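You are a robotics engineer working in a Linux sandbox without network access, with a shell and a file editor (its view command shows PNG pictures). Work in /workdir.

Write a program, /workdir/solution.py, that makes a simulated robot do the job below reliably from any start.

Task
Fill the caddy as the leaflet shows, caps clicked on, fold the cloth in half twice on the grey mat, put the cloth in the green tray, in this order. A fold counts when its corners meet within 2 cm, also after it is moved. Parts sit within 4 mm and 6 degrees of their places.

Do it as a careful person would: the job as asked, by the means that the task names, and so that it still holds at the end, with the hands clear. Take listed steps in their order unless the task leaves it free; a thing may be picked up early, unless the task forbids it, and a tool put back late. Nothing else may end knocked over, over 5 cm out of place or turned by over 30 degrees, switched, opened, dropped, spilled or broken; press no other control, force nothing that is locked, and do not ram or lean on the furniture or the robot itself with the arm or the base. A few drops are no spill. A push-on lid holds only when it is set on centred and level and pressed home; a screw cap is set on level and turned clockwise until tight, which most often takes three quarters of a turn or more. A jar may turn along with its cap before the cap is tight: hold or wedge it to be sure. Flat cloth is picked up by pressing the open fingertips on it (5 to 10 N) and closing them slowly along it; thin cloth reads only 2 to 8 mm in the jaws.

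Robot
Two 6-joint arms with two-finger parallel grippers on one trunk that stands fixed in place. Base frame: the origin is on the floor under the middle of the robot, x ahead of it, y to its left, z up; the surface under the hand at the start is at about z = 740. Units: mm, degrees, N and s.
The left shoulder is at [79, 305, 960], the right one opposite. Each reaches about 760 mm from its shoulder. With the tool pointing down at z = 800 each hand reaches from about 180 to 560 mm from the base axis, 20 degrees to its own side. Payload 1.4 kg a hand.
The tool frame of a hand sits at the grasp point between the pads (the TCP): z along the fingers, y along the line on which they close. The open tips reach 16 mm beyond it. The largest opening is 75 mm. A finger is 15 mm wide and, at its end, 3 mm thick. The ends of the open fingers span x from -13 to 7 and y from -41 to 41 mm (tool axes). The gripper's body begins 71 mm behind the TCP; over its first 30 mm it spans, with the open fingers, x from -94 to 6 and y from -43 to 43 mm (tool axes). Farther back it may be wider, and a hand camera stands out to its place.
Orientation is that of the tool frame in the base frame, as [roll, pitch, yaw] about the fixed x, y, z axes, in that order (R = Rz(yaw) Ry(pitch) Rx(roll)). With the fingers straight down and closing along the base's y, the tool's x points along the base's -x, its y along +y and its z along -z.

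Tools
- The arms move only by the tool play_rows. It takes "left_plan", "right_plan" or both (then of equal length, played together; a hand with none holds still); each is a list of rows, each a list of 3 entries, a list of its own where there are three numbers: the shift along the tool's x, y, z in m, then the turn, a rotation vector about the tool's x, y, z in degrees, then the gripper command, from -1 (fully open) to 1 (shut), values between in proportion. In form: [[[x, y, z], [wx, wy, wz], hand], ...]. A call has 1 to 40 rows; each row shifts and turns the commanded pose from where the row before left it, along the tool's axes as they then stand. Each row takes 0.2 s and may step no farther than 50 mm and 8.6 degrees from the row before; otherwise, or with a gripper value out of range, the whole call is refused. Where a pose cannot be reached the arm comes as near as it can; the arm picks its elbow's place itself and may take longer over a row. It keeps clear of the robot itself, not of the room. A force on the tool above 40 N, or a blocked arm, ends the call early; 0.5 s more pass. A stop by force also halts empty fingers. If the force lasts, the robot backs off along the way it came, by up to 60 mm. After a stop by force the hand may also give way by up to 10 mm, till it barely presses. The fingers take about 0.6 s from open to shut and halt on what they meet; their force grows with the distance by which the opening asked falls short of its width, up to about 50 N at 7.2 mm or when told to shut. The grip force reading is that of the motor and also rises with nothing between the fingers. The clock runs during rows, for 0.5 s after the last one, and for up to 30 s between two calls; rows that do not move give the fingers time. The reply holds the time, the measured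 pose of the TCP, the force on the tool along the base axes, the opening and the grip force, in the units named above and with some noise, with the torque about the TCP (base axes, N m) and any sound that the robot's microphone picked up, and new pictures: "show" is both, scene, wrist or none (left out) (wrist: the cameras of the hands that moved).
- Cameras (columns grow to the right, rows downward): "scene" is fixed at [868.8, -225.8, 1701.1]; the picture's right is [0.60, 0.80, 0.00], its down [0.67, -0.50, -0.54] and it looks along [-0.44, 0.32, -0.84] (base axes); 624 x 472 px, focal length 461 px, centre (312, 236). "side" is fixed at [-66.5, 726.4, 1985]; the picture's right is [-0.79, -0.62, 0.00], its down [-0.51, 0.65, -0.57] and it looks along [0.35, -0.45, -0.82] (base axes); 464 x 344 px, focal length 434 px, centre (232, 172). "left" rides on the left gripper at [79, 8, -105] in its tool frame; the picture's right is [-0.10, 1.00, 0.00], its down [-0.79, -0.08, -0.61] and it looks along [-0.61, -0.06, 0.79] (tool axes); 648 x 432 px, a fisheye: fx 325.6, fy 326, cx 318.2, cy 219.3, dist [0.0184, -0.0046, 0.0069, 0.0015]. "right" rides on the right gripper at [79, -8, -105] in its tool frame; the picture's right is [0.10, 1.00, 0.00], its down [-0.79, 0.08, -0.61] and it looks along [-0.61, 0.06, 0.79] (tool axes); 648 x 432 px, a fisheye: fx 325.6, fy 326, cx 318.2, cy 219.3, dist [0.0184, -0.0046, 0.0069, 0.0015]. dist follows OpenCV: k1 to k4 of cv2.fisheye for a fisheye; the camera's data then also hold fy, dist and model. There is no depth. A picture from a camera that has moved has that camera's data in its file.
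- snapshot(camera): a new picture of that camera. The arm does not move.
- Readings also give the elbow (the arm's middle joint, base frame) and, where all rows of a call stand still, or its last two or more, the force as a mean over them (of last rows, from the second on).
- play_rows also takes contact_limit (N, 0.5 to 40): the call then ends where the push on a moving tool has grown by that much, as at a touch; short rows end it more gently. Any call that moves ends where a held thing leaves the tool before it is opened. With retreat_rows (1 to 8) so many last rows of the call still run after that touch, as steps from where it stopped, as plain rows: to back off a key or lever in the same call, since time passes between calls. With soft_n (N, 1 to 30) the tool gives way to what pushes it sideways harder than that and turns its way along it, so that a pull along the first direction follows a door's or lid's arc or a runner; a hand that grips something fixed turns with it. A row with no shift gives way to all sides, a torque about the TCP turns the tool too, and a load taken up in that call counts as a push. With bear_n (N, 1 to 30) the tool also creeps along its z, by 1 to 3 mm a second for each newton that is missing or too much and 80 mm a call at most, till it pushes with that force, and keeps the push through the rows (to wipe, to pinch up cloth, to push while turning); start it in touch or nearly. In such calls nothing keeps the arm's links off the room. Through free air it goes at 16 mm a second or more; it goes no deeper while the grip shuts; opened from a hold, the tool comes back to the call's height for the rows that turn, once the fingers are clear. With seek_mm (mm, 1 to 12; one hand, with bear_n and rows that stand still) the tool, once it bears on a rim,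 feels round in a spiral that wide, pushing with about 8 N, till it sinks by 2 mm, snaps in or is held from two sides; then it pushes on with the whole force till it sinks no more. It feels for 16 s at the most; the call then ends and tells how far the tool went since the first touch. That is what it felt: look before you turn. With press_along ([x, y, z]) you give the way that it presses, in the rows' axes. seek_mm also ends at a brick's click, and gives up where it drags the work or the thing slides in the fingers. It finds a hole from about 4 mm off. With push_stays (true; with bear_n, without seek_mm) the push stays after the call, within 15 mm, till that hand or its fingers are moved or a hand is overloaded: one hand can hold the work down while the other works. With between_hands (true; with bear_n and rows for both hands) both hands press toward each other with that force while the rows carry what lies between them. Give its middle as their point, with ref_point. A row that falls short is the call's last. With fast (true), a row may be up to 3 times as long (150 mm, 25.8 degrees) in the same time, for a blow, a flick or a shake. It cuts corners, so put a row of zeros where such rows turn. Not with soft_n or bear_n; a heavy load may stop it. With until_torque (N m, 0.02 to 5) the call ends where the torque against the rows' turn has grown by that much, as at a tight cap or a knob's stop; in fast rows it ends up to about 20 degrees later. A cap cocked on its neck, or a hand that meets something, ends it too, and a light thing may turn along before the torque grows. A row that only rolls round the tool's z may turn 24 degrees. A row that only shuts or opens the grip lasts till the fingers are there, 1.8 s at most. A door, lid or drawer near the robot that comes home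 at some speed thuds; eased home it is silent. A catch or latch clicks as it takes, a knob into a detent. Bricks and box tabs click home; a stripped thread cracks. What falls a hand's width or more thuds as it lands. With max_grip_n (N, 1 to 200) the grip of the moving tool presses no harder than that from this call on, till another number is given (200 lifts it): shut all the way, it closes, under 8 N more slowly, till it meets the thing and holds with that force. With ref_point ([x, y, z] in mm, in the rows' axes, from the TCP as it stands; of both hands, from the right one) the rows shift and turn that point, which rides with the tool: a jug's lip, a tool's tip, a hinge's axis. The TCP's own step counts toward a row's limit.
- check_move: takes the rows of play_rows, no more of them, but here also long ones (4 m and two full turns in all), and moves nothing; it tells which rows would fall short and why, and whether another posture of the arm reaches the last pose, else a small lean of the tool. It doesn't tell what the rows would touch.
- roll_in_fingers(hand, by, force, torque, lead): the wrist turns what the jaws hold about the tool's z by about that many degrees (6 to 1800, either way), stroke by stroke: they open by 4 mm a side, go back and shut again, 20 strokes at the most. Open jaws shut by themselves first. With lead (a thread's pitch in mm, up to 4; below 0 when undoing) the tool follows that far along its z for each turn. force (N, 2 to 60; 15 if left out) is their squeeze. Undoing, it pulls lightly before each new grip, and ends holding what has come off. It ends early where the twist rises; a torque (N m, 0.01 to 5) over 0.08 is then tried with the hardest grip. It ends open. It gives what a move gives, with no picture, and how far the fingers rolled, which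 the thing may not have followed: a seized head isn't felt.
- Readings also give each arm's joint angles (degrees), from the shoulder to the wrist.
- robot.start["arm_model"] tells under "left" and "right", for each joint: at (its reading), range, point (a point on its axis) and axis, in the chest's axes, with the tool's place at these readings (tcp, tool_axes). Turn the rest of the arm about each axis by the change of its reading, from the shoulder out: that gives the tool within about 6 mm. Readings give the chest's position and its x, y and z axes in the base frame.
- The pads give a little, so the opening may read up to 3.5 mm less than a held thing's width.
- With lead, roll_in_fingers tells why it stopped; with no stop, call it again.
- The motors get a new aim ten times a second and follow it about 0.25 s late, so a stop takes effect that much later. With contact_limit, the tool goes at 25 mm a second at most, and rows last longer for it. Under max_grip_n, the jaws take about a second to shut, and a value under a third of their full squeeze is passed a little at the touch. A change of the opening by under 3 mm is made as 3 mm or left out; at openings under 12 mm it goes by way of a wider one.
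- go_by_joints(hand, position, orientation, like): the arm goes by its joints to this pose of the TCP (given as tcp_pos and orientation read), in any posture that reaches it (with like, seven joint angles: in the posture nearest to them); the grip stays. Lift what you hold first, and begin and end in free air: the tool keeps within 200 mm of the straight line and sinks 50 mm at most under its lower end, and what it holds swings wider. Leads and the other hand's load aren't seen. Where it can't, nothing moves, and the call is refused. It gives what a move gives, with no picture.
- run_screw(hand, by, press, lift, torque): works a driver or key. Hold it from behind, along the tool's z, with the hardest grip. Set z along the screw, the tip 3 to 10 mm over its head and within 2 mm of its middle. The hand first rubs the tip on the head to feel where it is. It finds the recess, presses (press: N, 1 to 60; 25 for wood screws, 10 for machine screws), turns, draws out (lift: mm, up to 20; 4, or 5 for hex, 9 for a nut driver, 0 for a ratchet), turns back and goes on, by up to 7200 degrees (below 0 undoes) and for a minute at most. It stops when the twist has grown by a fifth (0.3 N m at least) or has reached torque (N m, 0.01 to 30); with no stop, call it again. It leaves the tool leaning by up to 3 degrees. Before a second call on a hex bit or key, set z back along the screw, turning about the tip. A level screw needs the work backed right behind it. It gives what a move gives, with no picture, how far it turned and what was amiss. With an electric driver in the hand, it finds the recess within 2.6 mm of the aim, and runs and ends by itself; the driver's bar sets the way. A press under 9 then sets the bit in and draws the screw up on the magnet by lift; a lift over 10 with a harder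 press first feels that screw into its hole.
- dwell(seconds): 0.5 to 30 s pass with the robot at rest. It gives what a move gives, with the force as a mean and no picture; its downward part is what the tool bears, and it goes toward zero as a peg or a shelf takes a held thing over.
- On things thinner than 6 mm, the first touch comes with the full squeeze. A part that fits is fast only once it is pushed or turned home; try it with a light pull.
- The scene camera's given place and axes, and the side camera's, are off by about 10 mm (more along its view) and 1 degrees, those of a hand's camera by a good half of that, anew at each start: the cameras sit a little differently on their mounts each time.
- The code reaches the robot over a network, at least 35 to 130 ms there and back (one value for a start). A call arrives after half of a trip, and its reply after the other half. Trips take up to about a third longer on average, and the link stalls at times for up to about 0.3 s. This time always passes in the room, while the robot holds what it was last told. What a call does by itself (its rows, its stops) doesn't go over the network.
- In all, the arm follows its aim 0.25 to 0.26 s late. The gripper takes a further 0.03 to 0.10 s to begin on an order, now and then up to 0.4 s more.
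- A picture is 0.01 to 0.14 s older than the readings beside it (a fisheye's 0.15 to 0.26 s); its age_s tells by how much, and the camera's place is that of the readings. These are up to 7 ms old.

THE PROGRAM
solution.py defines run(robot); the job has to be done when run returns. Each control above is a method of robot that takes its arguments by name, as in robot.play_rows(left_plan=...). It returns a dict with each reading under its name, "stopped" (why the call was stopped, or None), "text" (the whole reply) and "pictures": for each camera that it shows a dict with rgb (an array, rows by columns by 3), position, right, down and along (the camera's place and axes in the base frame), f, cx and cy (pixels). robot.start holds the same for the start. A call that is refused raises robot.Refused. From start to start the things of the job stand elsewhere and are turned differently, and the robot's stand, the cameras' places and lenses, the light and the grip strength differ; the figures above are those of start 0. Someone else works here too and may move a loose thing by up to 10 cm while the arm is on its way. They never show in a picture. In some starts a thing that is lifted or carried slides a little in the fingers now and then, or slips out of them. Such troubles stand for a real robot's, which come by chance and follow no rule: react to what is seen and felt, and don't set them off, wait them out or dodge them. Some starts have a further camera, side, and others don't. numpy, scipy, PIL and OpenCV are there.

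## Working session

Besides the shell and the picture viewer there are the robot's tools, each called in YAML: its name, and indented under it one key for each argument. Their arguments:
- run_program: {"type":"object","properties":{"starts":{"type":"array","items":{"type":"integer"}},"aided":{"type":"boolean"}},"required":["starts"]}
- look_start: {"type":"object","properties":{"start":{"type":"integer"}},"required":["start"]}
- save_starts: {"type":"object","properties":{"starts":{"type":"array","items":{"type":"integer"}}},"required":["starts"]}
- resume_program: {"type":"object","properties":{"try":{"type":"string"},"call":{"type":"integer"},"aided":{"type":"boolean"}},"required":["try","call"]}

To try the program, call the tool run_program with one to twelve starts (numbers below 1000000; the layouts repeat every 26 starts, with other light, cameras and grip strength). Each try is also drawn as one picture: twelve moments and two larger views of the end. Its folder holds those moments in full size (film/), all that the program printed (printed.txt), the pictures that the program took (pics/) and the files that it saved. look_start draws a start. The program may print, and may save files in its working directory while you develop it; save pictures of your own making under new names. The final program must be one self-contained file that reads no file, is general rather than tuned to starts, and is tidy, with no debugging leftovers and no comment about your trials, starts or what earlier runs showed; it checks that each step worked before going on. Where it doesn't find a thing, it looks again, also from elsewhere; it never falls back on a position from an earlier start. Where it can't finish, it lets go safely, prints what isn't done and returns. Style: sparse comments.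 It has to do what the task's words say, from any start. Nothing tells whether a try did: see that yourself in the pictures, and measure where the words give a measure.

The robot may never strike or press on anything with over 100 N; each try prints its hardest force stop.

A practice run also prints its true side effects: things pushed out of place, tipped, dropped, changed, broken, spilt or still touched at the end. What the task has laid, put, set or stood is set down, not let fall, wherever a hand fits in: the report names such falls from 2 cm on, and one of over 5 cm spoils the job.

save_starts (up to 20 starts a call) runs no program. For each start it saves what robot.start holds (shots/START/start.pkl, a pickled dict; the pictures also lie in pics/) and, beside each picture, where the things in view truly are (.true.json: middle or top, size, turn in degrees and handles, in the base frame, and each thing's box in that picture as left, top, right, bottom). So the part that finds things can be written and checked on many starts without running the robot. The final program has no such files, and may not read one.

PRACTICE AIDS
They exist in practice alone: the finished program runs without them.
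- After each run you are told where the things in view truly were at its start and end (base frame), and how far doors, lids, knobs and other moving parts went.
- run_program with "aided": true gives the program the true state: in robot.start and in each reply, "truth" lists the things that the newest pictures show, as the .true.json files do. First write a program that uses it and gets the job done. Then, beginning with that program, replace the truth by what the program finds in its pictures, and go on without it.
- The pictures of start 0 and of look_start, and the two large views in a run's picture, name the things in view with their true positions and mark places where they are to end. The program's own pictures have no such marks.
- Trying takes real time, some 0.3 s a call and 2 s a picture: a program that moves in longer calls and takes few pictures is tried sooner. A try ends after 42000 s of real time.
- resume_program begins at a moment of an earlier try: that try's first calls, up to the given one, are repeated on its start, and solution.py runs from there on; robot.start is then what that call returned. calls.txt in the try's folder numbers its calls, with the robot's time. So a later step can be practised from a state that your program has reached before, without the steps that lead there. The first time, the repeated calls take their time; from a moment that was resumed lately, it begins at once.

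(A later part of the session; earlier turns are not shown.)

run_program:
  starts: [1015,1010,1011,1004,1038,1045,1041,1036,1037,1030,1012,1019]
  aided: true

```text
start 1015: the program ran to its end; ended at 639 s after 312 calls; force stops 0; side effects: none; picture: runs/212_start1015/film.png
truly, at the start (base frame, mm): marker caddy middle [689.0, 77.0, 763.0], turned -174.0 degrees; black marker middle [473.0, 147.0, 755.0], turned -90.0 degrees; blue marker middle [473.0, 235.0, 755.0], turned -90.0 degrees; red marker middle [473.0, 105.0, 755.0], turned -90.0 degrees; green marker middle [473.0, 191.0, 755.0], turned -90.0 degrees; board eraser middle [657.0, 225.0, 755.0], turned -103.0 degrees; board spray bottle middle [375.0, -120.0, 798.0], turned -109.0 degrees; black marker cap middle [454.0, 25.0, 750.0], turned 161.0 degrees; blue marker cap middle [392.0, -14.0, 750.0], turned -91.0 degrees; red marker cap middle [631.0, -65.0, 752.0], turned -139.0 degrees; green marker cap middle [362.0, 231.0, 750.0], turned 118.0 degrees; cloth middle [613.0, -254.0, 744.0], its own corners [[433.0, -133.0, 743.0], [491.0, -433.0, 743.0], [792.0, -370.0, 741.0], [738.0, -86.0, 743.0]], 99% lying open; grey mat top [584.0, -255.0, 742.0], turned -90.0 degrees; tray top [654.0, -588.0, 744.0], turned -84.0 degrees
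truly, at the end (base frame, mm): marker caddy middle [689.0, 77.0, 763.0], turned -174.0 degrees; black marker middle [473.0, 147.0, 755.0], turned -90.0 degrees; blue marker middle [473.0, 235.0, 755.0], turned -90.0 degrees; red marker middle [473.0, 105.0, 755.0], turned -90.0 degrees; green marker middle [473.0, 191.0, 755.0], turned -90.0 degrees; board eraser middle [657.0, 225.0, 755.0], turned -103.0 degrees; board spray bottle middle [627.0, 92.0, 804.0], turned -114.0 degrees; black marker cap middle [454.0, 25.0, 750.0], turned 161.0 degrees; blue marker cap middle [392.0, -14.0, 750.0], turned -91.0 degrees; red marker cap middle [634.0, -64.0, 752.0], turned 21.0 degrees; green marker cap middle [362.0, 231.0, 750.0], turned 118.0 degrees; cloth middle [643.0, -595.0, 749.0], its own corners [[690.0, -690.0, 751.0], [705.0, -675.0, 746.0], [700.0, -682.0, 746.0], [698.0, -670.0, 749.0]], 27% lying open; grey mat top [584.0, -255.0, 742.0], turned -90.0 degrees; tray top [633.0, -589.0, 744.0], turned -98.0 degrees
calls 312 real 894

start 1010: the program ran to its end; ended at 374 s after 184 calls; force stops 0; side effects: none; picture: runs/212_start1010/film.png
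truly, at the start (base frame, mm): marker caddy middle [589.0, 200.0, 763.0], turned -90.0 degrees; black marker middle [423.0, 297.0, 755.0], turned -90.0 degrees; blue marker middle [423.0, 385.0, 755.0], turned -90.0 degrees; red marker middle [423.0, 255.0, 755.0], turned -90.0 degrees; green marker middle [423.0, 341.0, 755.0], turned -90.0 degrees; board eraser middle [595.0, 369.0, 755.0], turned -155.0 degrees; board spray bottle middle [480.0, 180.0, 798.0], turned -35.0 degrees; black marker cap middle [350.0, 95.0, 750.0], turned 29.0 degrees; blue marker cap middle [322.0, 309.0, 750.0], turned 0.0 degrees; red marker cap middle [674.0, 239.0, 750.0], turned 13.0 degrees; green marker cap middle [475.0, 123.0, 750.0], turned -176.0 degrees; cloth middle [582.0, -85.0, 744.0], its own corners [[408.0, 44.0, 743.0], [451.0, -259.0, 743.0], [755.0, -209.0, 741.0], [715.0, 77.0, 743.0]], 99% lying open; grey mat top [534.0, -105.0, 742.0], turned -90.0 degrees; tray top [609.0, -443.0, 744.0], turned -91.0 degrees
truly, at the end (base frame, mm): marker caddy middle [589.0, 200.0, 763.0], turned -90.0 degrees; black marker middle [423.0, 297.0, 755.0], turned -90.0 degrees; blue marker middle [423.0, 385.0, 755.0], turned -90.0 degrees; red marker middle [423.0, 255.0, 755.0], turned -90.0 degrees; green marker middle [423.0, 341.0, 755.0], turned -90.0 degrees; board eraser middle [595.0, 369.0, 755.0], turned -155.0 degrees; board spray bottle middle [480.0, 180.0, 798.0], turned -35.0 degrees; black marker cap middle [350.0, 95.0, 750.0], turned 29.0 degrees; blue marker cap middle [322.0, 309.0, 750.0], turned 0.0 degrees; red marker cap middle [674.0, 239.0, 750.0], turned 13.0 degrees; green marker cap middle [475.0, 123.0, 750.0], turned -176.0 degrees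; cloth middle [605.0, -463.0, 748.0], its own corners [[674.0, -539.0, 759.0], [672.0, -536.0, 757.0], [677.0, -530.0, 754.0], [677.0, -530.0, 762.0]], 26% lying open; grey mat top [534.0, -105.0, 742.0], turned -90.0 degrees; tray top [599.0, -447.0, 744.0], turned -93.0 degrees
calls 184 real 606

start 1011: the program ran to its end; ended at 448 s after 222 calls; force stops 0; side effects: none; picture: runs/212_start1011/film.png
truly, at the start (base frame, mm): marker caddy middle [540.0, 184.0, 763.0], turned -91.0 degrees; black marker middle [373.0, 297.0, 755.0], turned -90.0 degrees; blue marker middle [373.0, 385.0, 755.0], turned -90.0 degrees; red marker middle [373.0, 255.0, 755.0], turned -90.0 degrees; green marker middle [373.0, 341.0, 755.0], turned -90.0 degrees; board eraser middle [633.0, 368.0, 755.0], turned -149.0 degrees; board spray bottle middle [518.0, 320.0, 798.0], turned -155.0 degrees; black marker cap middle [306.0, 106.0, 750.0], turned 169.0 degrees; blue marker cap middle [408.0, 153.0, 750.0], turned 133.0 degrees; red marker cap middle [688.0, 108.0, 750.0], turned 177.0 degrees; green marker cap middle [425.0, 99.0, 750.0], turned -174.0 degrees; cloth middle [439.0, -120.0, 744.0], its own corners [[269.0, 13.0, 741.0], [304.0, -290.0, 743.0], [609.0, -248.0, 743.0], [576.0, 38.0, 743.0]], 99% lying open; grey mat top [484.0, -105.0, 742.0], turned -90.0 degrees; tray top [595.0, -416.0, 744.0], turned -98.0 degrees
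truly, at the end (base frame, mm): marker caddy middle [540.0, 184.0, 763.0], turned -91.0 degrees; black marker middle [373.0, 297.0, 755.0], turned -90.0 degrees; blue marker middle [373.0, 385.0, 755.0], turned -90.0 degrees; red marker middle [373.0, 255.0, 755.0], turned -90.0 degrees; green marker middle [373.0, 341.0, 755.0], turned -90.0 degrees; board eraser middle [633.0, 368.0, 755.0], turned -149.0 degrees; board spray bottle middle [518.0, 320.0, 798.0], turned -155.0 degrees; black marker cap middle [306.0, 106.0, 750.0], turned 169.0 degrees; blue marker cap middle [408.0, 153.0, 750.0], turned 133.0 degrees; red marker cap middle [688.0, 108.0, 750.0], turned 177.0 degrees; green marker cap middle [425.0, 99.0, 750.0], turned -174.0 degrees; cloth middle [588.0, -436.0, 749.0], its own corners [[649.0, -519.0, 760.0], [649.0, -514.0, 753.0], [650.0, -516.0, 745.0], [651.0, -509.0, 754.0]], 26% lying open; grey mat top [484.0, -105.0, 742.0], turned -90.0 degrees; tray top [583.0, -418.0, 744.0], turned -100.0 degrees
calls 222 real 693

start 1004: the program ran to its end; ended at 344 s after 162 calls; force stops 0; side effects: none; picture: runs/212_start1004/film.png
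truly, at the start (base frame, mm): marker caddy middle [461.0, 209.0, 763.0], turned -90.0 degrees; black marker middle [323.0, 297.0, 755.0], turned -90.0 degrees; blue marker middle [323.0, 385.0, 755.0], turned -90.0 degrees; red marker middle [323.0, 255.0, 755.0], turned -90.0 degrees; green marker middle [323.0, 341.0, 755.0], turned -90.0 degrees; board eraser middle [592.0, 278.0, 755.0], turned 123.0 degrees; board spray bottle middle [276.0, 198.0, 798.0], turned 2.0 degrees; black marker cap middle [455.0, 365.0, 750.0], turned 0.0 degrees; blue marker cap middle [239.0, 141.0, 750.0], turned 23.0 degrees; red marker cap middle [629.0, 163.0, 750.0], turned -41.0 degrees; green marker cap middle [311.0, 132.0, 750.0], turned -89.0 degrees; cloth middle [464.0, -108.0, 744.0], its own corners [[281.0, 8.0, 743.0], [346.0, -291.0, 743.0], [646.0, -219.0, 741.0], [585.0, 63.0, 743.0]], 99% lying open; grey mat top [434.0, -105.0, 742.0], turned -90.0 degrees; tray top [643.0, -401.0, 744.0], turned -77.0 degrees
truly, at the end (base frame, mm): marker caddy middle [461.0, 209.0, 763.0], turned -90.0 degrees; black marker middle [323.0, 297.0, 755.0], turned -90.0 degrees; blue marker middle [323.0, 385.0, 755.0], turned -90.0 degrees; red marker middle [323.0, 255.0, 755.0], turned -90.0 degrees; green marker middle [323.0, 341.0, 755.0], turned -90.0 degrees; board eraser middle [592.0, 278.0, 755.0], turned 123.0 degrees; board spray bottle middle [276.0, 198.0, 798.0], turned 2.0 degrees; black marker cap middle [455.0, 365.0, 750.0], turned 0.0 degrees; blue marker cap middle [239.0, 141.0, 750.0], turned 23.0 degrees; red marker cap middle [629.0, 163.0, 750.0], turned -41.0 degrees; green marker cap middle [311.0, 132.0, 750.0], turned -89.0 degrees;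 cloth middle [628.0, -429.0, 749.0], its own corners [[712.0, -482.0, 747.0], [706.0, -490.0, 747.0], [715.0, -489.0, 745.0], [714.0, -485.0, 749.0]], 26% lying open; grey mat top [434.0, -105.0, 742.0], turned -90.0 degrees; tray top [626.0, -419.0, 744.0], turned -83.0 degrees
calls 162 real 540

start 1038: the program ran to its end; ended at 594 s after 306 calls; force stops 0; side effects: none; picture: runs/212_start1038/film.png
truly, at the start (base frame, mm): marker caddy middle [494.0, 211.0, 763.0], turned -103.0 degrees; black marker middle [323.0, 297.0, 755.0], turned -90.0 degrees; blue marker middle [323.0, 385.0, 755.0], turned -90.0 degrees; red marker middle [323.0, 255.0, 755.0], turned -90.0 degrees; green marker middle [323.0, 341.0, 755.0], turned -90.0 degrees; board eraser middle [544.0, 371.0, 755.0], turned -23.0 degrees; board spray bottle middle [612.0, 156.0, 798.0], turned 4.0 degrees; black marker cap middle [314.0, 115.0, 750.0], turned 28.0 degrees; blue marker cap middle [235.0, 128.0, 750.0], turned -21.0 degrees; red marker cap middle [294.0, 151.0, 750.0], turned -113.0 degrees; green marker cap middle [276.0, 432.0, 750.0], turned -65.0 degrees; cloth middle [481.0, -129.0, 744.0], its own corners [[315.0, 10.0, 743.0], [340.0, -294.0, 743.0], [647.0, -263.0, 741.0], [623.0, 24.0, 743.0]], 99% lying open; grey mat top [434.0, -105.0, 742.0], turned -90.0 degrees; tray top [644.0, -424.0, 744.0], turned -105.0 degrees; leaflet middle [771.0, 180.0, 873.0], turned -95.0 degrees
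truly, at the end (base frame, mm): marker caddy middle [494.0, 211.0, 763.0], turned -103.0 degrees; black marker middle [323.0, 297.0, 755.0], turned -90.0 degrees; blue marker middle [323.0, 385.0, 755.0], turned -90.0 degrees; red marker middle [323.0, 255.0, 755.0], turned -90.0 degrees; green marker middle [323.0, 341.0, 755.0], turned -90.0 degrees; board eraser middle [544.0, 371.0, 755.0], turned -23.0 degrees; board spray bottle middle [460.0, 158.0, 804.0], turned -28.0 degrees; black marker cap middle [314.0, 115.0, 750.0], turned 28.0 degrees; blue marker cap middle [235.0, 128.0, 750.0], turned -21.0 degrees; red marker cap middle [294.0, 151.0, 750.0], turned -113.0 degrees; green marker cap middle [276.0, 432.0, 750.0], turned -65.0 degrees; cloth middle [623.0, -439.0, 755.0], its own corners [[664.0, -520.0, 752.0], [678.0, -528.0, 755.0], [674.0, -525.0, 745.0], [669.0, -518.0, 752.0]], 25% lying open; grey mat top [434.0, -105.0, 742.0], turned -90.0 degrees; tray top [620.0, -426.0, 744.0], turned -107.0 degrees
calls 306 real 830

start 1045: the program ran to its end; ended at 667 s after 305 calls; force stops 0; side effects: none; picture: runs/212_start1045/film.png
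truly, at the start (base frame, mm): marker caddy middle [531.0, 163.0, 764.0], turned -99.0 degrees; black marker middle [323.0, 297.0, 755.0], turned -90.0 degrees; blue marker middle [323.0, 385.0, 755.0], turned -90.0 degrees; red marker middle [323.0, 255.0, 755.0], turned -90.0 degrees; green marker middle [323.0, 341.0, 755.0], turned -90.0 degrees; board eraser middle [517.0, 336.0, 755.0], turned -20.0 degrees; board spray bottle middle [419.0, 202.0, 798.0], turned -156.0 degrees; black marker cap middle [343.0, 101.0, 751.0], turned 99.0 degrees; blue marker cap middle [231.0, 158.0, 750.0], turned -84.0 degrees; red marker cap middle [426.0, 338.0, 750.0], turned -93.0 degrees; green marker cap middle [353.0, 176.0, 750.0], turned -27.0 degrees; cloth middle [416.0, -91.0, 744.0], its own corners [[245.0, 42.0, 743.0], [282.0, -262.0, 743.0], [587.0, -219.0, 743.0], [552.0, 67.0, 746.0]], 99% lying open; grey mat top [434.0, -105.0, 742.0], turned -90.0 degrees; tray top [625.0, -400.0, 744.0], turned -85.0 degrees
truly, at the end (base frame, mm): marker caddy middle [531.0, 163.0, 764.0], turned -99.0 degrees; black marker middle [323.0, 297.0, 755.0], turned -90.0 degrees; blue marker middle [323.0, 385.0, 755.0], turned -90.0 degrees; red marker middle [323.0, 255.0, 755.0], turned -90.0 degrees; green marker middle [323.0, 341.0, 755.0], turned -90.0 degrees; board eraser middle [517.0, 336.0, 755.0], turned -20.0 degrees; board spray bottle middle [419.0, 202.0, 798.0], turned -156.0 degrees; black marker cap middle [343.0, 101.0, 751.0], turned 99.0 degrees; blue marker cap middle [231.0, 158.0, 750.0], turned -84.0 degrees; red marker cap middle [426.0, 338.0, 750.0], turned -93.0 degrees; green marker cap middle [353.0, 176.0, 750.0], turned -27.0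 degrees; cloth middle [627.0, -425.0, 749.0], its own corners [[702.0, -497.0, 756.0], [698.0, -491.0, 754.0], [704.0, -486.0, 752.0], [702.0, -489.0, 760.0]], 25% lying open; grey mat top [434.0, -105.0, 742.0], turned -90.0 degrees; tray top [618.0, -413.0, 744.0], turned -89.0 degrees
calls 305 real 948

start 1041: the program ran to its end; ended at 691 s after 351 calls; force stops 0; side effects: none; picture: runs/212_start1041/film.png
truly, at the start (base frame, mm): marker caddy middle [689.0, 77.0, 763.0], turned -174.0 degrees; black marker middle [473.0, 147.0, 755.0], turned -90.0 degrees; blue marker middle [473.0, 235.0, 755.0], turned -90.0 degrees; red marker middle [473.0, 105.0, 755.0], turned -90.0 degrees; green marker middle [473.0, 191.0, 755.0], turned -90.0 degrees; board eraser middle [657.0, 225.0, 755.0], turned -103.0 degrees; board spray bottle middle [375.0, -120.0, 798.0], turned -109.0 degrees; black marker cap middle [454.0, 25.0, 750.0], turned 161.0 degrees; blue marker cap middle [392.0, -14.0, 750.0], turned -91.0 degrees; red marker cap middle [631.0, -65.0, 752.0], turned -139.0 degrees; green marker cap middle [362.0, 231.0, 750.0], turned 118.0 degrees; cloth middle [613.0, -254.0, 744.0], its own corners [[433.0, -133.0, 743.0], [491.0, -433.0, 743.0], [792.0, -370.0, 741.0], [738.0, -86.0, 743.0]], 99% lying open; grey mat top [584.0, -255.0, 742.0], turned -90.0 degrees; tray top [654.0, -588.0, 744.0], turned -84.0 degrees
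truly, at the end (base frame, mm): marker caddy middle [689.0, 77.0, 763.0], turned -174.0 degrees; black marker middle [473.0, 147.0, 755.0], turned -90.0 degrees; blue marker middle [473.0, 235.0, 755.0], turned -90.0 degrees; red marker middle [473.0, 105.0, 755.0], turned -90.0 degrees; green marker middle [473.0, 191.0, 755.0], turned -90.0 degrees; board eraser middle [657.0, 225.0, 755.0], turned -103.0 degrees; board spray bottle middle [627.0, 91.0, 804.0], turned -118.0 degrees; black marker cap middle [454.0, 25.0, 750.0], turned 161.0 degrees; blue marker cap middle [392.0, -14.0, 750.0], turned -91.0 degrees; red marker cap middle [646.0, -168.0, 752.0], turned -47.0 degrees; green marker cap middle [362.0, 231.0, 750.0], turned 118.0 degrees; cloth middle [640.0, -577.0, 759.0], its own corners [[689.0, -685.0, 758.0], [692.0, -689.0, 746.0], [699.0, -675.0, 745.0], [656.0, -439.0, 746.0]], 25% lying open; grey mat top [584.0, -255.0, 742.0], turned -90.0 degrees; tray top [632.0, -585.0, 744.0], turned -97.0 degrees
calls 351 real 1005

start 1036: the program ran to its end; ended at 739 s after 357 calls; force stops 0; side effects: none; picture: runs/212_start1036/film.png
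truly, at the start (base frame, mm): marker caddy middle [589.0, 200.0, 763.0], turned -90.0 degrees; black marker middle [423.0, 297.0, 755.0], turned -90.0 degrees; blue marker middle [423.0, 385.0, 755.0], turned -90.0 degrees; red marker middle [423.0, 255.0, 755.0], turned -90.0 degrees; green marker middle [423.0, 341.0, 755.0], turned -90.0 degrees; board eraser middle [595.0, 369.0, 755.0], turned -155.0 degrees; board spray bottle middle [480.0, 180.0, 798.0], turned -35.0 degrees; black marker cap middle [350.0, 95.0, 750.0], turned 29.0 degrees; blue marker cap middle [322.0, 309.0, 750.0], turned 0.0 degrees; red marker cap middle [674.0, 239.0, 750.0], turned 13.0 degrees; green marker cap middle [475.0, 123.0, 750.0], turned -176.0 degrees; cloth middle [582.0, -85.0, 744.0], its own corners [[408.0, 44.0, 743.0], [451.0, -259.0, 743.0], [755.0, -209.0, 741.0], [715.0, 77.0, 743.0]], 99% lying open; grey mat top [534.0, -105.0, 742.0], turned -90.0 degrees; tray top [609.0, -443.0, 744.0], turned -91.0 degrees
truly, at the end (base frame, mm): marker caddy middle [589.0, 200.0, 763.0], turned -90.0 degrees; black marker middle [423.0, 297.0, 755.0], turned -90.0 degrees; blue marker middle [423.0, 385.0, 755.0], turned -90.0 degrees; red marker middle [423.0, 255.0, 755.0], turned -90.0 degrees; green marker middle [423.0, 341.0, 755.0], turned -90.0 degrees; board eraser middle [595.0, 369.0, 755.0], turned -155.0 degrees; board spray bottle middle [480.0, 180.0, 798.0], turned -35.0 degrees; black marker cap middle [350.0, 95.0, 750.0], turned 98.0 degrees; blue marker cap middle [322.0, 309.0, 750.0], turned 0.0 degrees; red marker cap middle [674.0, 239.0, 750.0], turned 13.0 degrees; green marker cap middle [475.0, 123.0, 750.0], turned -176.0 degrees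; cloth middle [611.0, -461.0, 750.0], its own corners [[680.0, -543.0, 768.0], [675.0, -531.0, 754.0], [671.0, -532.0, 745.0], [685.0, -520.0, 759.0]], 27% lying open; grey mat top [534.0, -105.0, 742.0], turned -90.0 degrees; tray top [599.0, -442.0, 744.0], turned -92.0 degrees
calls 357 real 1095

start 1037: the program ran to its end; ended at 629 s after 320 calls; force stops 0; side effects: none; picture: runs/212_start1037/film.png
truly, at the start (base frame, mm): marker caddy middle [540.0, 184.0, 763.0], turned -91.0 degrees; black marker middle [373.0, 297.0, 755.0], turned -90.0 degrees; blue marker middle [373.0, 385.0, 755.0], turned -90.0 degrees; red marker middle [373.0, 255.0, 755.0], turned -90.0 degrees; green marker middle [373.0, 341.0, 755.0], turned -90.0 degrees; board eraser middle [633.0, 368.0, 755.0], turned -149.0 degrees; board spray bottle middle [518.0, 320.0, 798.0], turned -155.0 degrees; black marker cap middle [306.0, 106.0, 750.0], turned 169.0 degrees; blue marker cap middle [408.0, 153.0, 750.0], turned 133.0 degrees; red marker cap middle [688.0, 108.0, 750.0], turned 177.0 degrees; green marker cap middle [425.0, 99.0, 750.0], turned -174.0 degrees; cloth middle [439.0, -120.0, 744.0], its own corners [[269.0, 13.0, 741.0], [304.0, -290.0, 743.0], [609.0, -248.0, 743.0], [576.0, 38.0, 743.0]], 99% lying open; grey mat top [484.0, -105.0, 742.0], turned -90.0 degrees; tray top [595.0, -416.0, 744.0], turned -98.0 degrees
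truly, at the end (base frame, mm): marker caddy middle [540.0, 184.0, 763.0], turned -91.0 degrees; black marker middle [373.0, 297.0, 755.0], turned -90.0 degrees; blue marker middle [373.0, 385.0, 755.0], turned -90.0 degrees; red marker middle [373.0, 255.0, 755.0], turned -90.0 degrees; green marker middle [373.0, 341.0, 755.0], turned -90.0 degrees; board eraser middle [633.0, 368.0, 755.0], turned -149.0 degrees; board spray bottle middle [518.0, 320.0, 798.0], turned -155.0 degrees; black marker cap middle [306.0, 106.0, 750.0], turned 169.0 degrees; blue marker cap middle [408.0, 153.0, 750.0], turned 133.0 degrees; red marker cap middle [688.0, 108.0, 750.0], turned 177.0 degrees; green marker cap middle [425.0, 99.0, 750.0], turned -174.0 degrees; cloth middle [593.0, -427.0, 754.0], its own corners [[642.0, -506.0, 749.0], [648.0, -510.0, 748.0], [650.0, -512.0, 746.0], [645.0, -510.0, 749.0]], 25% lying open; grey mat top [484.0, -105.0, 742.0], turned -90.0 degrees; tray top [583.0, -416.0, 744.0], turned -99.0 degrees
calls 320 real 910

start 1030: the program ran to its end; ended at 521 s after 256 calls; force stops 0; side effects: none; picture: runs/212_start1030/film.png
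truly, at the start (base frame, mm): marker caddy middle [461.0, 209.0, 763.0], turned -90.0 degrees; black marker middle [323.0, 297.0, 755.0], turned -90.0 degrees; blue marker middle [323.0, 385.0, 755.0], turned -90.0 degrees; red marker middle [323.0, 255.0, 755.0], turned -90.0 degrees; green marker middle [323.0, 341.0, 755.0], turned -90.0 degrees; board eraser middle [592.0, 278.0, 755.0], turned 123.0 degrees; board spray bottle middle [276.0, 198.0, 798.0], turned 2.0 degrees; black marker cap middle [455.0, 365.0, 750.0], turned 0.0 degrees; blue marker cap middle [239.0, 141.0, 750.0], turned 23.0 degrees; red marker cap middle [629.0, 163.0, 750.0], turned -41.0 degrees; green marker cap middle [311.0, 132.0, 750.0], turned -89.0 degrees; cloth middle [464.0, -108.0, 744.0], its own corners [[281.0, 8.0, 743.0], [346.0, -291.0, 743.0], [646.0, -219.0, 741.0], [585.0, 63.0, 743.0]], 99% lying open; grey mat top [434.0, -105.0, 742.0], turned -90.0 degrees; tray top [643.0, -401.0, 744.0], turned -77.0 degrees
truly, at the end (base frame, mm): marker caddy middle [461.0, 209.0, 763.0], turned -90.0 degrees; black marker middle [323.0, 297.0, 755.0], turned -90.0 degrees; blue marker middle [323.0, 385.0, 755.0], turned -90.0 degrees; red marker middle [323.0, 255.0, 755.0], turned -90.0 degrees; green marker middle [323.0, 341.0, 755.0], turned -90.0 degrees; board eraser middle [592.0, 278.0, 755.0], turned 123.0 degrees; board spray bottle middle [276.0, 198.0, 798.0], turned 2.0 degrees; black marker cap middle [455.0, 365.0, 750.0], turned 0.0 degrees; blue marker cap middle [239.0, 141.0, 750.0], turned 23.0 degrees; red marker cap middle [629.0, 163.0, 750.0], turned -41.0 degrees; green marker cap middle [311.0, 132.0, 750.0], turned -89.0 degrees;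 cloth middle [642.0, -428.0, 749.0], its own corners [[725.0, -487.0, 756.0], [725.0, -485.0, 755.0], [726.0, -481.0, 753.0], [725.0, -484.0, 762.0]], 27% lying open; grey mat top [434.0, -105.0, 742.0], turned -90.0 degrees; tray top [634.0, -418.0, 744.0], turned -80.0 degrees
calls 256 real 720

start 1012: the program ran to its end; ended at 460 s after 217 calls; force stops 0; side effects: none; picture: runs/212_start1012/film.png
truly, at the start (base frame, mm): marker caddy middle [494.0, 211.0, 763.0], turned -103.0 degrees; black marker middle [323.0, 297.0, 755.0], turned -90.0 degrees; blue marker middle [323.0, 385.0, 755.0], turned -90.0 degrees; red marker middle [323.0, 255.0, 755.0], turned -90.0 degrees; green marker middle [323.0, 341.0, 755.0], turned -90.0 degrees; board eraser middle [544.0, 371.0, 755.0], turned -23.0 degrees; board spray bottle middle [612.0, 156.0, 798.0], turned 4.0 degrees; black marker cap middle [314.0, 115.0, 750.0], turned 28.0 degrees; blue marker cap middle [235.0, 128.0, 750.0], turned -21.0 degrees; red marker cap middle [294.0, 151.0, 750.0], turned -113.0 degrees; green marker cap middle [276.0, 432.0, 750.0], turned -65.0 degrees; cloth middle [481.0, -129.0, 744.0], its own corners [[315.0, 10.0, 743.0], [340.0, -294.0, 743.0], [647.0, -263.0, 741.0], [623.0, 24.0, 743.0]], 99% lying open; grey mat top [434.0, -105.0, 742.0], turned -90.0 degrees; tray top [644.0, -424.0, 744.0], turned -105.0 degrees
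truly, at the end (base frame, mm): marker caddy middle [494.0, 211.0, 763.0], turned -103.0 degrees; black marker middle [323.0, 297.0, 755.0], turned -90.0 degrees; blue marker middle [323.0, 385.0, 755.0], turned -90.0 degrees; red marker middle [323.0, 255.0, 755.0], turned -90.0 degrees; green marker middle [323.0, 341.0, 755.0], turned -90.0 degrees; board eraser middle [544.0, 371.0, 755.0], turned -23.0 degrees; board spray bottle middle [462.0, 157.0, 804.0], turned -121.0 degrees; black marker cap middle [314.0, 115.0, 750.0], turned 28.0 degrees; blue marker cap middle [235.0, 128.0, 750.0], turned -21.0 degrees; red marker cap middle [294.0, 151.0, 750.0], turned -113.0 degrees; green marker cap middle [276.0, 432.0, 750.0], turned -65.0 degrees; cloth middle [628.0, -434.0, 748.0], its own corners [[676.0, -517.0, 748.0], [680.0, -530.0, 754.0], [681.0, -526.0, 746.0], [673.0, -510.0, 751.0]], 27% lying open; grey mat top [434.0, -105.0, 742.0], turned -90.0 degrees; tray top [624.0, -425.0, 744.0], turned -106.0 degrees
calls 217 real 646

start 1019: the program ran to its end; ended at 585 s after 302 calls; force stops 0; side effects: none; picture: runs/212_start1019/film.png
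truly, at the start (base frame, mm): marker caddy middle [531.0, 163.0, 764.0], turned -99.0 degrees; black marker middle [323.0, 297.0, 755.0], turned -90.0 degrees; blue marker middle [323.0, 385.0, 755.0], turned -90.0 degrees; red marker middle [323.0, 255.0, 755.0], turned -90.0 degrees; green marker middle [323.0, 341.0, 755.0], turned -90.0 degrees; board eraser middle [517.0, 336.0, 755.0], turned -20.0 degrees; board spray bottle middle [419.0, 202.0, 798.0], turned -156.0 degrees; black marker cap middle [343.0, 101.0, 751.0], turned 99.0 degrees; blue marker cap middle [231.0, 158.0, 750.0], turned -84.0 degrees; red marker cap middle [426.0, 338.0, 750.0], turned -93.0 degrees; green marker cap middle [353.0, 176.0, 750.0], turned -27.0 degrees; cloth middle [416.0, -91.0, 744.0], its own corners [[245.0, 42.0, 743.0], [282.0, -262.0, 743.0], [587.0, -219.0, 743.0], [552.0, 67.0, 746.0]], 99% lying open; grey mat top [434.0, -105.0, 742.0], turned -90.0 degrees; tray top [625.0, -400.0, 744.0], turned -85.0 degrees
truly, at the end (base frame, mm): marker caddy middle [531.0, 163.0, 764.0], turned -99.0 degrees; black marker middle [323.0, 297.0, 755.0], turned -90.0 degrees; blue marker middle [323.0, 385.0, 755.0], turned -90.0 degrees; red marker middle [323.0, 255.0, 755.0], turned -90.0 degrees; green marker middle [323.0, 341.0, 755.0], turned -90.0 degrees; board eraser middle [517.0, 336.0, 755.0], turned -20.0 degrees; board spray bottle middle [419.0, 202.0, 798.0], turned -156.0 degrees; black marker cap middle [343.0, 101.0, 751.0], turned 99.0 degrees; blue marker cap middle [231.0, 158.0, 750.0], turned -84.0 degrees; red marker cap middle [426.0, 338.0, 750.0], turned -93.0 degrees; green marker cap middle [353.0, 176.0, 750.0], turned -27.0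 degrees; cloth middle [613.0, -428.0, 748.0], its own corners [[686.0, -500.0, 751.0], [686.0, -499.0, 749.0], [685.0, -500.0, 745.0], [687.0, -497.0, 752.0]], 26% lying open; grey mat top [434.0, -105.0, 742.0], turned -90.0 degrees; tray top [607.0, -416.0, 744.0], turned -90.0 degrees
calls 302 real 821
```

```bash
cd /workdir && python3 t162.py 212; python3 t180.py 212 | cut -c1-100
```

```text
1 212.1012 L24 r8  z  0.8  3.7 slid  1.4 w 2.1 drag   0  -1  -1 r  -1,  0,  2 F2 18 E 21
0 212.1038 L24 r10 z  0.2  2.9 slid  3.0 w 2.8 drag   0   0   2 r  -1, -1,  0 F2 10 E 16
0 212.1004 L16 r10 z -1.0  2.5 slid -0.5 w 3.1 drag   3   3   4 r  -1, -1,  3 F2 12 E 10
1 212.1030 L16 r10 z -0.6  2.4 slid  2.2 w 2.9 drag   4   4   4 r   3, -2,  3 F2 5 E 6
0 212.1010 L22 r21 z -0.9  2.6 slid -4.1 w 2.1 drag   7   7   7 r  11, -7,  4 F2 7 E 9
1 212.1036 L22 l15 z -1.3  2.0 slid -1.7 w 3.2 drag   7   7   9 r   5, -8, 21 F2 35 E 24
0 212.1045 L5  r10 z -1.1  2.2 slid  0.5 w 2.4 drag  10  10  11 r   4, -4,  8 F2 12 E 11
7 low-drag F2 [5, 10, 12, 18]Traceback (most recent call last):
  File "/workdir/t162.py", line 18, in <module>
    rows.append(((n,int(S(f2)[3:])),'V'+n+' %s.%-4d L%-2d %s%d t%-2s F1 %3d,%3d|%3d,%3d r%3d,%3d,%3d dc1 %3d,%3d up %s F2 %s %s E %s'%(r,s,s%26,pin[1][0],len(ra),laid.split()[0][4:],*f1[0][:2],*f1[1][:2],*P(ra[-1])[0],*dc1[:2],'|'.join(map(uv,a)),'|'.join(map(uv,P(f2))),S(f2),S(end))))
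                    ~~~^^^^^^^^^^^
ValueError: invalid literal for int() with base 10: '/265'
```

```bash
cd /workdir && sed -i "s/int(S(f2)\[3:\])/int(S(f2).split('\/')[1])/" t162.py && python3 t162.py 212; for s in 1015 1011 1041 1037 1019; do echo == $s $(grep -a "site" runs/212_start$s/out.txt); sed -n '/^FOLD_ONCE/,/^laid/p' runs/212_start$s/out.txt | tr -s ' ' | cut -c1-100 | grep -a "pin\|raised\|^end" | cut -d'|' -f1,2 | tr '\n' ';' | sed 's/end /\n end /g'; echo; done
```

```text
V0 212.1010 L22 r1 t6  F1  -4, -7| -5, -3 r 11, -7,  4 dc1   5,  5 up   4, -1, 4|  0,  1, 3|-13,  1, 7 F2   4, -1, 3|  0,  1, 2| -4,  1, 6  8/ 7 E 11/ 9
V0 212.1038 L24 r1 t6  F1  -5, -9|-11,  1 r -1, -1,  0 dc1   1,  2 up -25, -6, 3| -8, -6,10|-31, -8, 9 F2  -8,  2, 4|  1, -3, 9| -6,  2, 9 12/10 E 16/16
V0 212.1004 L16 r1 t6  F1  -7, -7|-17, -3 r -1, -1,  3 dc1   3,  2 up -14, -6, 3| -9,-11, 2|-21, -4, 5 F2  -4, -3, 3| -6,-10, 2| -4, -1, 6 12/12 E 10/10
V0 212.1045 L5  r1 t6  F1   0, -3|-11,  3 r  4, -4,  8 dc1   6,  9 up  -6, -4, 4| -9,  6, 6|-24,  0, 8 F2  -1, -4, 4| -8,  6, 4| -8,  1, 7 12/12 E 12/11
V0 212.1011 L23 r2 t6  F1  -9,-10|-12,  1 r  3, -3,  5 dc1  10, 13 up  -4, -4, 4| -7,  8, 6|-23, -4, 6 F2  -1, -2, 3| -6,  9, 3| -6,  8, 5 13/13 E 15/10
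V0 212.1015 L1  r2 t6  F1   2, -7| -7, -1 r  5, -5, 14 dc1   8, 19 up -13, -4, 3|-11, 13, 2|-40, -9, 5 F2  -6,  2, 2|-11, 13, 2|-16, 16, 5 24/23 E 22/22
V1 212.1030 L16 r1 t6  F1  -1, -8| -8, -2 r  3, -2,  3 dc1   2,  4 up -18, -1, 3| -6, -3,10|-25, -3, 9 F2  -3,  1, 4| -1, -3, 4| -5,  1, 8  9/ 5 E 10/ 6
V1 212.1037 L23 r2 t6  F1  -8, -8|-10,  3 r -1,  0, -6 dc1  -1,  5 up -29, -6, 8|-13, -2,10|-29, -9, 9 F2 -11, -1, 7| -8,  1, 7| -8,  1, 9 13/11 E 10/10
V1 212.1019 L5  r2 t6  F1  -5, -8|-10,  1 r  2, -3,  5 dc1   6, 12 up  -8, -5, 5| -8,  5, 7|-23,  2, 6 F2   1, -6, 5| -7,  6, 4| -6, -1, 6 14/14 E  8/ 4
V1 212.1012 L24 r1 t6  F1  -6, -4| -4,  5 r -1,  0,  2 dc1   0, -1 up -13, -1, 4| -4,  0, 9|-18, -1, 7 F2 -13, -1, 4| -4,  0, 9|-18, -1, 7 20/18 E 21/21
V1 212.1036 L22 l1 t34 F1  -4, -6| -6,  1 r  5, -8, 21 dc1   8,  5 up   6,  1,14| -4,  5,10|-28, 15,20 F2  17,  4,10|  0,  4, 4| -6, 31,18 36/35 E 27/24
V1 212.1041 L1  r2 t6  F1  64,  6| -8,  4 r 37,-52, 74 dc1   1,  6 up -24,-18, 7|-12,  2, 3|-222,147, 3 F2 -11, -2, 4| -4, 16, 2|-221,146, 3 265/265 E 253/253
== 1015 site [-30. -8.] 4 right

 end right 131 c3 -46, 157, 1| 2, -7, 3; pin [29. -7.] [35. -2.]; pinch right tilt 10 z -1.1 1.9 -> 1.7 inner slid -1.0 opening 1.7;raised 142 c3 -57, 144, 13| -14, -44, 64;
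 end right 148 c3 -52, 151, 11| 3, 0, 3; pin [36. -4.] [34. -2.]; pinch right tilt 14 z -0.7 2.8 -> 1.6 inner slid 2.0 opening 2.9;raised 155 c3 -87, 101, 71| 5, -5, 14;
== 1011 site [-15. -8.] 10 right

 end right 91 c3 -39, 142, 1| -9, -10, 8; pin [22. -2.] [35. -3.]; pinch right tilt 11 z -0.7 2.4 -> 1.4 inner slid -0.6 opening 1.6;raised 99 c3 -51, 126, 12| -22, -34, 49;
 end right 105 c3 -47, 132, 11| -4, 1, 6; pin [26. 1.] [27. -0.]; pinch right tilt 9 z -1.4 2.1 -> 0.7 inner slid -8.5 opening 2.2;raised 112 c3 -68, 96, 73| 3, -3, 5;
== 1041 site [-30. -8.] 3 right

 end right 173 c3 -113, 162, 1| 64, 6, 6; pin [30. 1.]; pinch right tilt 13 z -0.1 3.0 -> 0.5 inner slid -1.9 opening 1.7;raised 184 c3 -113, 162, 1| 35, -39, 63;
 end right 190 c3 -113, 162, 1| 64, -5, 11; pin [32. -7.]; pinch right tilt 10 z -1.0 2.1 -> 0.5 inner slid -0.3 opening 2.0;raised 199 c3 -113, 162, 1| 37, -52, 74;
== 1037 site [-15. -8.] 10 right

 end right 170 c3 -39, 142, 1| -8, -8, 4; pin [23. -0.] [34. -1.]; pinch right tilt 8 z -3.0 0.6 -> 0.7 inner slid 2.3 opening 2.1;raised 178 c3 -55, 125, 20| -17, -35, 44;
 end right 184 c3 -50, 131, 18| -5, -6, 0; pin [21. 3.] [31. 2.]; pinch right tilt 10 z -2.5 0.6 -> -0.4 inner slid 1.3 opening 3.0;raised 195 c3 -76, 89, 69| -1, 0, -6;
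== 1019 site [15. -8.] 10 right

 end right 170 c3 -13, 141, 1| -5, -8, 2; pin [26. 0.] [35. 1.]; pinch right tilt 11 z -0.8 2.6 -> 2.2 inner slid 0.4 opening 1.7;raised 177 c3 -23, 128, 13| -21, -41, 55;
 end right 183 c3 -21, 131, 12| 0, -4, 4; pin [27. 0.] [30. 2.]; pinch right tilt 10 z -0.4 2.7 -> 1.3 inner slid 2.1 opening 2.8;raised 192 c3 -41, 81, 72| 2, -3, 5;
```

```bash
cd /workdir && cat > tmp/e.py <<'E'
from ed import *
f='src/m_cloth.py'
sub(f,"""            cost += 4 * max(nearest - left[0], 0) ** 2 if arm is self.left else 700 + 1.5 * max(norm((left - SHOULDER['right'])[:2]) - 505, 0) ** 2
""","""            if arm is self.left:
                cost += 4 * max(nearest - left[0], 0) ** 2
            else:
                cost += 25 * max(self.mat.p[1] + 70, 0) + 1.5 * max(norm((left - SHOULDER['right'])[:2]) - 505, 0) ** 2
""")
E
PYTHONPATH=. python3 tmp/e.py; grep -a "checkpoint.*fold-once" runs/212_start10{19,11,37,15}/out.txt; ./var.sh 212 "[dict(n='s',stepwise=1,stop=1)]" dbg cdbg cgo; sed -n '/^laid/,/^FOLD_AGAIN/p' runs/212_start1012/out.txt | tr -s ' ' | cut -c1-120 | tail -4
```

```text
runs/212_start1019/out.txt:checkpoint 167 fold-once
runs/212_start1011/out.txt:checkpoint 88 fold-once
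runs/212_start1037/out.txt:checkpoint 167 fold-once
runs/212_start1015/out.txt:checkpoint 128 fold-once
@c3 up f-16,41 t-18,8 v-3
above 140 c3 -17,-139, 8| -10, 8, 4| -3, 3, 9| -14, 12, 7| SPREAD 20 xy 18 top 33 42.0 75.0 
 c23 [4. 1.] outmost [ 3. -2.] top [-3. -1.] [-18. -3.]
FOLD_AGAIN 142 c3 -17,-139, 8| -10, 8, 4| -3, 3, 9| -14, 12, 7| SPREAD 20 xy 18 top 33 42.0 75.0 
```

resume_program:
  try: "212_start1011"
  call: 88
  aided: true

```text
start 1011: the program ran to its end; ended at 230 s after 33 calls; force stops 0; side effects: wb cloth is still touched; picture: runs/213_start1011/film.png
truly, at the start (base frame, mm): marker caddy middle [540.0, 184.0, 763.0], turned -91.0 degrees; black marker middle [373.0, 297.0, 755.0], turned -90.0 degrees; blue marker middle [373.0, 385.0, 755.0], turned -90.0 degrees; red marker middle [373.0, 255.0, 755.0], turned -90.0 degrees; green marker middle [373.0, 341.0, 755.0], turned -90.0 degrees; board eraser middle [633.0, 368.0, 755.0], turned -149.0 degrees; board spray bottle middle [518.0, 320.0, 798.0], turned -155.0 degrees; black marker cap middle [306.0, 106.0, 750.0], turned 169.0 degrees; blue marker cap middle [408.0, 153.0, 750.0], turned 133.0 degrees; red marker cap middle [688.0, 108.0, 750.0], turned 177.0 degrees; green marker cap middle [425.0, 99.0, 750.0], turned -174.0 degrees; cloth middle [439.0, -120.0, 744.0], its own corners [[269.0, 13.0, 741.0], [304.0, -290.0, 743.0], [609.0, -248.0, 743.0], [576.0, 38.0, 743.0]], 99% lying open; grey mat top [484.0, -105.0, 742.0], turned -90.0 degrees; tray top [595.0, -416.0, 744.0], turned -98.0 degrees
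truly, at the end (base frame, mm): marker caddy middle [540.0, 184.0, 763.0], turned -91.0 degrees; black marker middle [373.0, 297.0, 755.0], turned -90.0 degrees; blue marker middle [373.0, 385.0, 755.0], turned -90.0 degrees; red marker middle [373.0, 255.0, 755.0], turned -90.0 degrees; green marker middle [373.0, 341.0, 755.0], turned -90.0 degrees; board eraser middle [633.0, 368.0, 755.0], turned -149.0 degrees; board spray bottle middle [518.0, 320.0, 798.0], turned -155.0 degrees; black marker cap middle [306.0, 106.0, 750.0], turned 169.0 degrees; blue marker cap middle [408.0, 153.0, 750.0], turned 133.0 degrees; red marker cap middle [688.0, 108.0, 750.0], turned 177.0 degrees; green marker cap middle [425.0, 99.0, 750.0], turned -174.0 degrees; cloth middle [384.0, -127.0, 751.0], its own corners [[412.0, -27.0, 819.0], [463.0, -266.0, 753.0], [473.0, -269.0, 743.0], [406.0, -21.0, 803.0]], 47% lying open; grey mat top [484.0, -105.0, 742.0], turned -90.0 degrees; tray top [595.0, -416.0, 744.0], turned -98.0 degrees; green tray middle [595.0, -416.0, 755.0], turned -98.0 degrees
calls 121 real 77
```

```bash
cd /workdir && cat runs/213_start1011/out.txt | tr -s ' ' | cut -c1-150; python3 - <<'E'
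import glob,cv2,numpy as np
from mont import mont
F=sorted(glob.glob('runs/213_start1011/v_*'))[1:]
mont([np.uint8(255*(cv2.imread(f)[110:290,224:424]/255.)**.7) for f in F],6,'tmp/a.png',1,[f[-12:] for f in F])
E
```

```text
VARIANT {'n': 's', 'stepwise': 1, 'stop': 1}
restored /workdir/runs/212_start1011/ck_88_fold-once_185.7.pkl -8.773079441387623
end right 91 c3 -39, 142, 1| -9, -10, 8| -12, 1, 10| 296 307 top 16 42.2 41.0 err -0.3,2.7
 pin [24. -1.] [37. -2.]
 step 37 w 37.1 pin [37. 4. 0.] c3 [0. 0. 0.] c0 [13. -1. 6.] dc1 [0. 0.]
 step 33 w 33.1 pin [36. 4. 0.] c3 [ 3. -1. 0.] c0 [13. -1. 6.] dc1 [0. 0.]
 step 29 w 27.3 pin [41. 3. 1.] c3 [13. -1. 0.] c0 [14. -1. 11.] dc1 [0. 0.]
 step 25 w 24.3 pin [40. 3. 1.] c3 [15. -1. 0.] c0 [13. -1. 11.] dc1 [0. 0.]
 step 21 w 19.4 pin [39. 3. 1.] c3 [19. -1. 0.] c0 [18. -1. 11.] dc1 [0. 0.]
 step 17 w 16.5 pin [38. 1. 0.] c3 [21. -1. 0.] c0 [18. -0. 12.] dc1 [0. 0.]
 step 13 w 11.4 pin [36. 1. 0.] c3 [23. -0. 0.] c0 [21. 1. 15.] dc1 [-1. 0.]
 step 0 w 3.2 pin [44. 3. 1.] c3 [40. -1. 1.] c0 [38. 6. 18.] dc1 [-3. 0.]
 step 0 w 3.2 pin [44. 3. 1.] c3 [40. -1. 1.] c0 [38. 6. 18.] dc1 [-3. 0.]
 step 0 w 3.2 pin [44. 3. 1.] c3 [40. -1. 1.] c0 [38. 6. 18.] dc1 [-3. 0.]
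scooped 119 c3 -65, 111, 4| 6, -2, 18| -10, 3, 10| 273 280 top 22 42.2 3.2 
raised 121 c3 -78, 84, 61| 6, -6, 16| -10, 3, 10| 253 264 top 77 42.2 3.2 
STUCK stop
```

View /workdir/tmp/a.png

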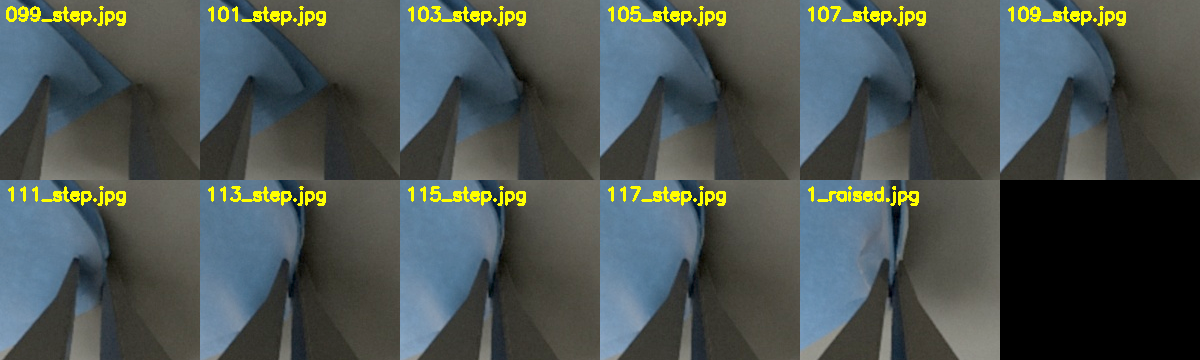

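```bash
cd /workdir && sed -n '/^FOLD_ONCE/,/^laid/p' runs/212_start1011/out.txt | tr -s ' ' | grep -a "^scooped\|^raised\|^end\|^laid" | cut -d'|' -f1,3 | tr '\n' ';'; cat > tmp/e.py <<'E'
from ed import *
f='src/m_cloth.py'
block(f,"            persist(self.carry, {arm: [down.shifted(22 * UP + 2 * way + 3 * across)","            persist(self.carry, {arm: [down.shifted(4 * UP + way","""            if held and (arm.opening > TWO_PLIES or depth > 46):
                persist(self.carry, {arm: [down.shifted(22 * UP + 2 * way + 3 * across), self.holding(arm, level(arm.grasp + 17 * way + K('slack', 12) * across, MAT + 62), way)]}, 12)
                view = self.look(arm)
                self.tell('raised', None, view)  # dev
                if K('stop', 0): raise Stuck('stop')  # dev
                if arm.opening > (TWO_PLIES if depth < 46 else HELD) and not self.left_behind(view, corner + 25 * way, way):
                    break
                persist(self.carry, {arm: [down.shifted(22 * UP + 9 * way)]}, 8, free=False)
            persist(self.carry, {arm: [down.shifted(2 * UP + 6 * way)]}, 8, free=False)
""")
f='src/l_pinch.py'
sub(f,"np.maximum(widths, 16)","np.maximum(widths, K('floor', 16) if layers > 1 else 16)")
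E
PYTHONPATH=. python3 tmp/e.py; sed -n '/for depth in K(.deep/,/raise Stuck(.the two/p' src/m_cloth.py | cut -c1-130; ./var.sh none "{(1015,1010,1011,1004,1038,1019):dict(n='T',thick={2:3.5}),(1067,1036,1037,1030,1012,1045):dict(n='F',floor=11)}" dbg cdbg cgo
```

```text
end right 91 c3 -39, 142, 1| -12, 1, 10;scooped 97 c3 -57, 119, 2| -8, 5, 9;raised 99 c3 -51, 126, 12| -8, 5, 9;end right 105 c3 -47, 132, 11| -7, 7, 10;scooped 110 c3 -53, 123, 17| -2, 12, 10;raised 112 c3 -68, 96, 73| -1, 13, 10;laid6 118 c3 -43,-139, 24| -2, 14, 13;        for depth in K('deep', (35.5, 38, 44, 50)):
            corner, way, held = self.pick(arm, corner, (ahead, -across), depth, 2, [1])
            down = arm.tool()
            self.tell('scooped')  # dev
            if held and (arm.opening > TWO_PLIES or depth > 46):
                persist(self.carry, {arm: [down.shifted(22 * UP + 2 * way + 3 * across), self.holding(arm, level(arm.grasp + 17 * 
                view = self.look(arm)
                self.tell('raised', None, view)  # dev
                if K('stop', 0): raise Stuck('stop')  # dev
                if arm.opening > (TWO_PLIES if depth < 46 else HELD) and not self.left_behind(view, corner + 25 * way, way):
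                    break
                persist(self.carry, {arm: [down.shifted(22 * UP + 9 * way)]}, 8, free=False)
            persist(self.carry, {arm: [down.shifted(2 * UP + 6 * way)]}, 8, free=False)
            persist(self.carry, {arm: [down.shifted(4 * UP + way * (6 - depth / 2))]}, 5, depth)
            self.rise(arm)
            self.excess = min(self.excess + 4, 8)
        else:
            raise Stuck('the two left corners could not be picked up')
```

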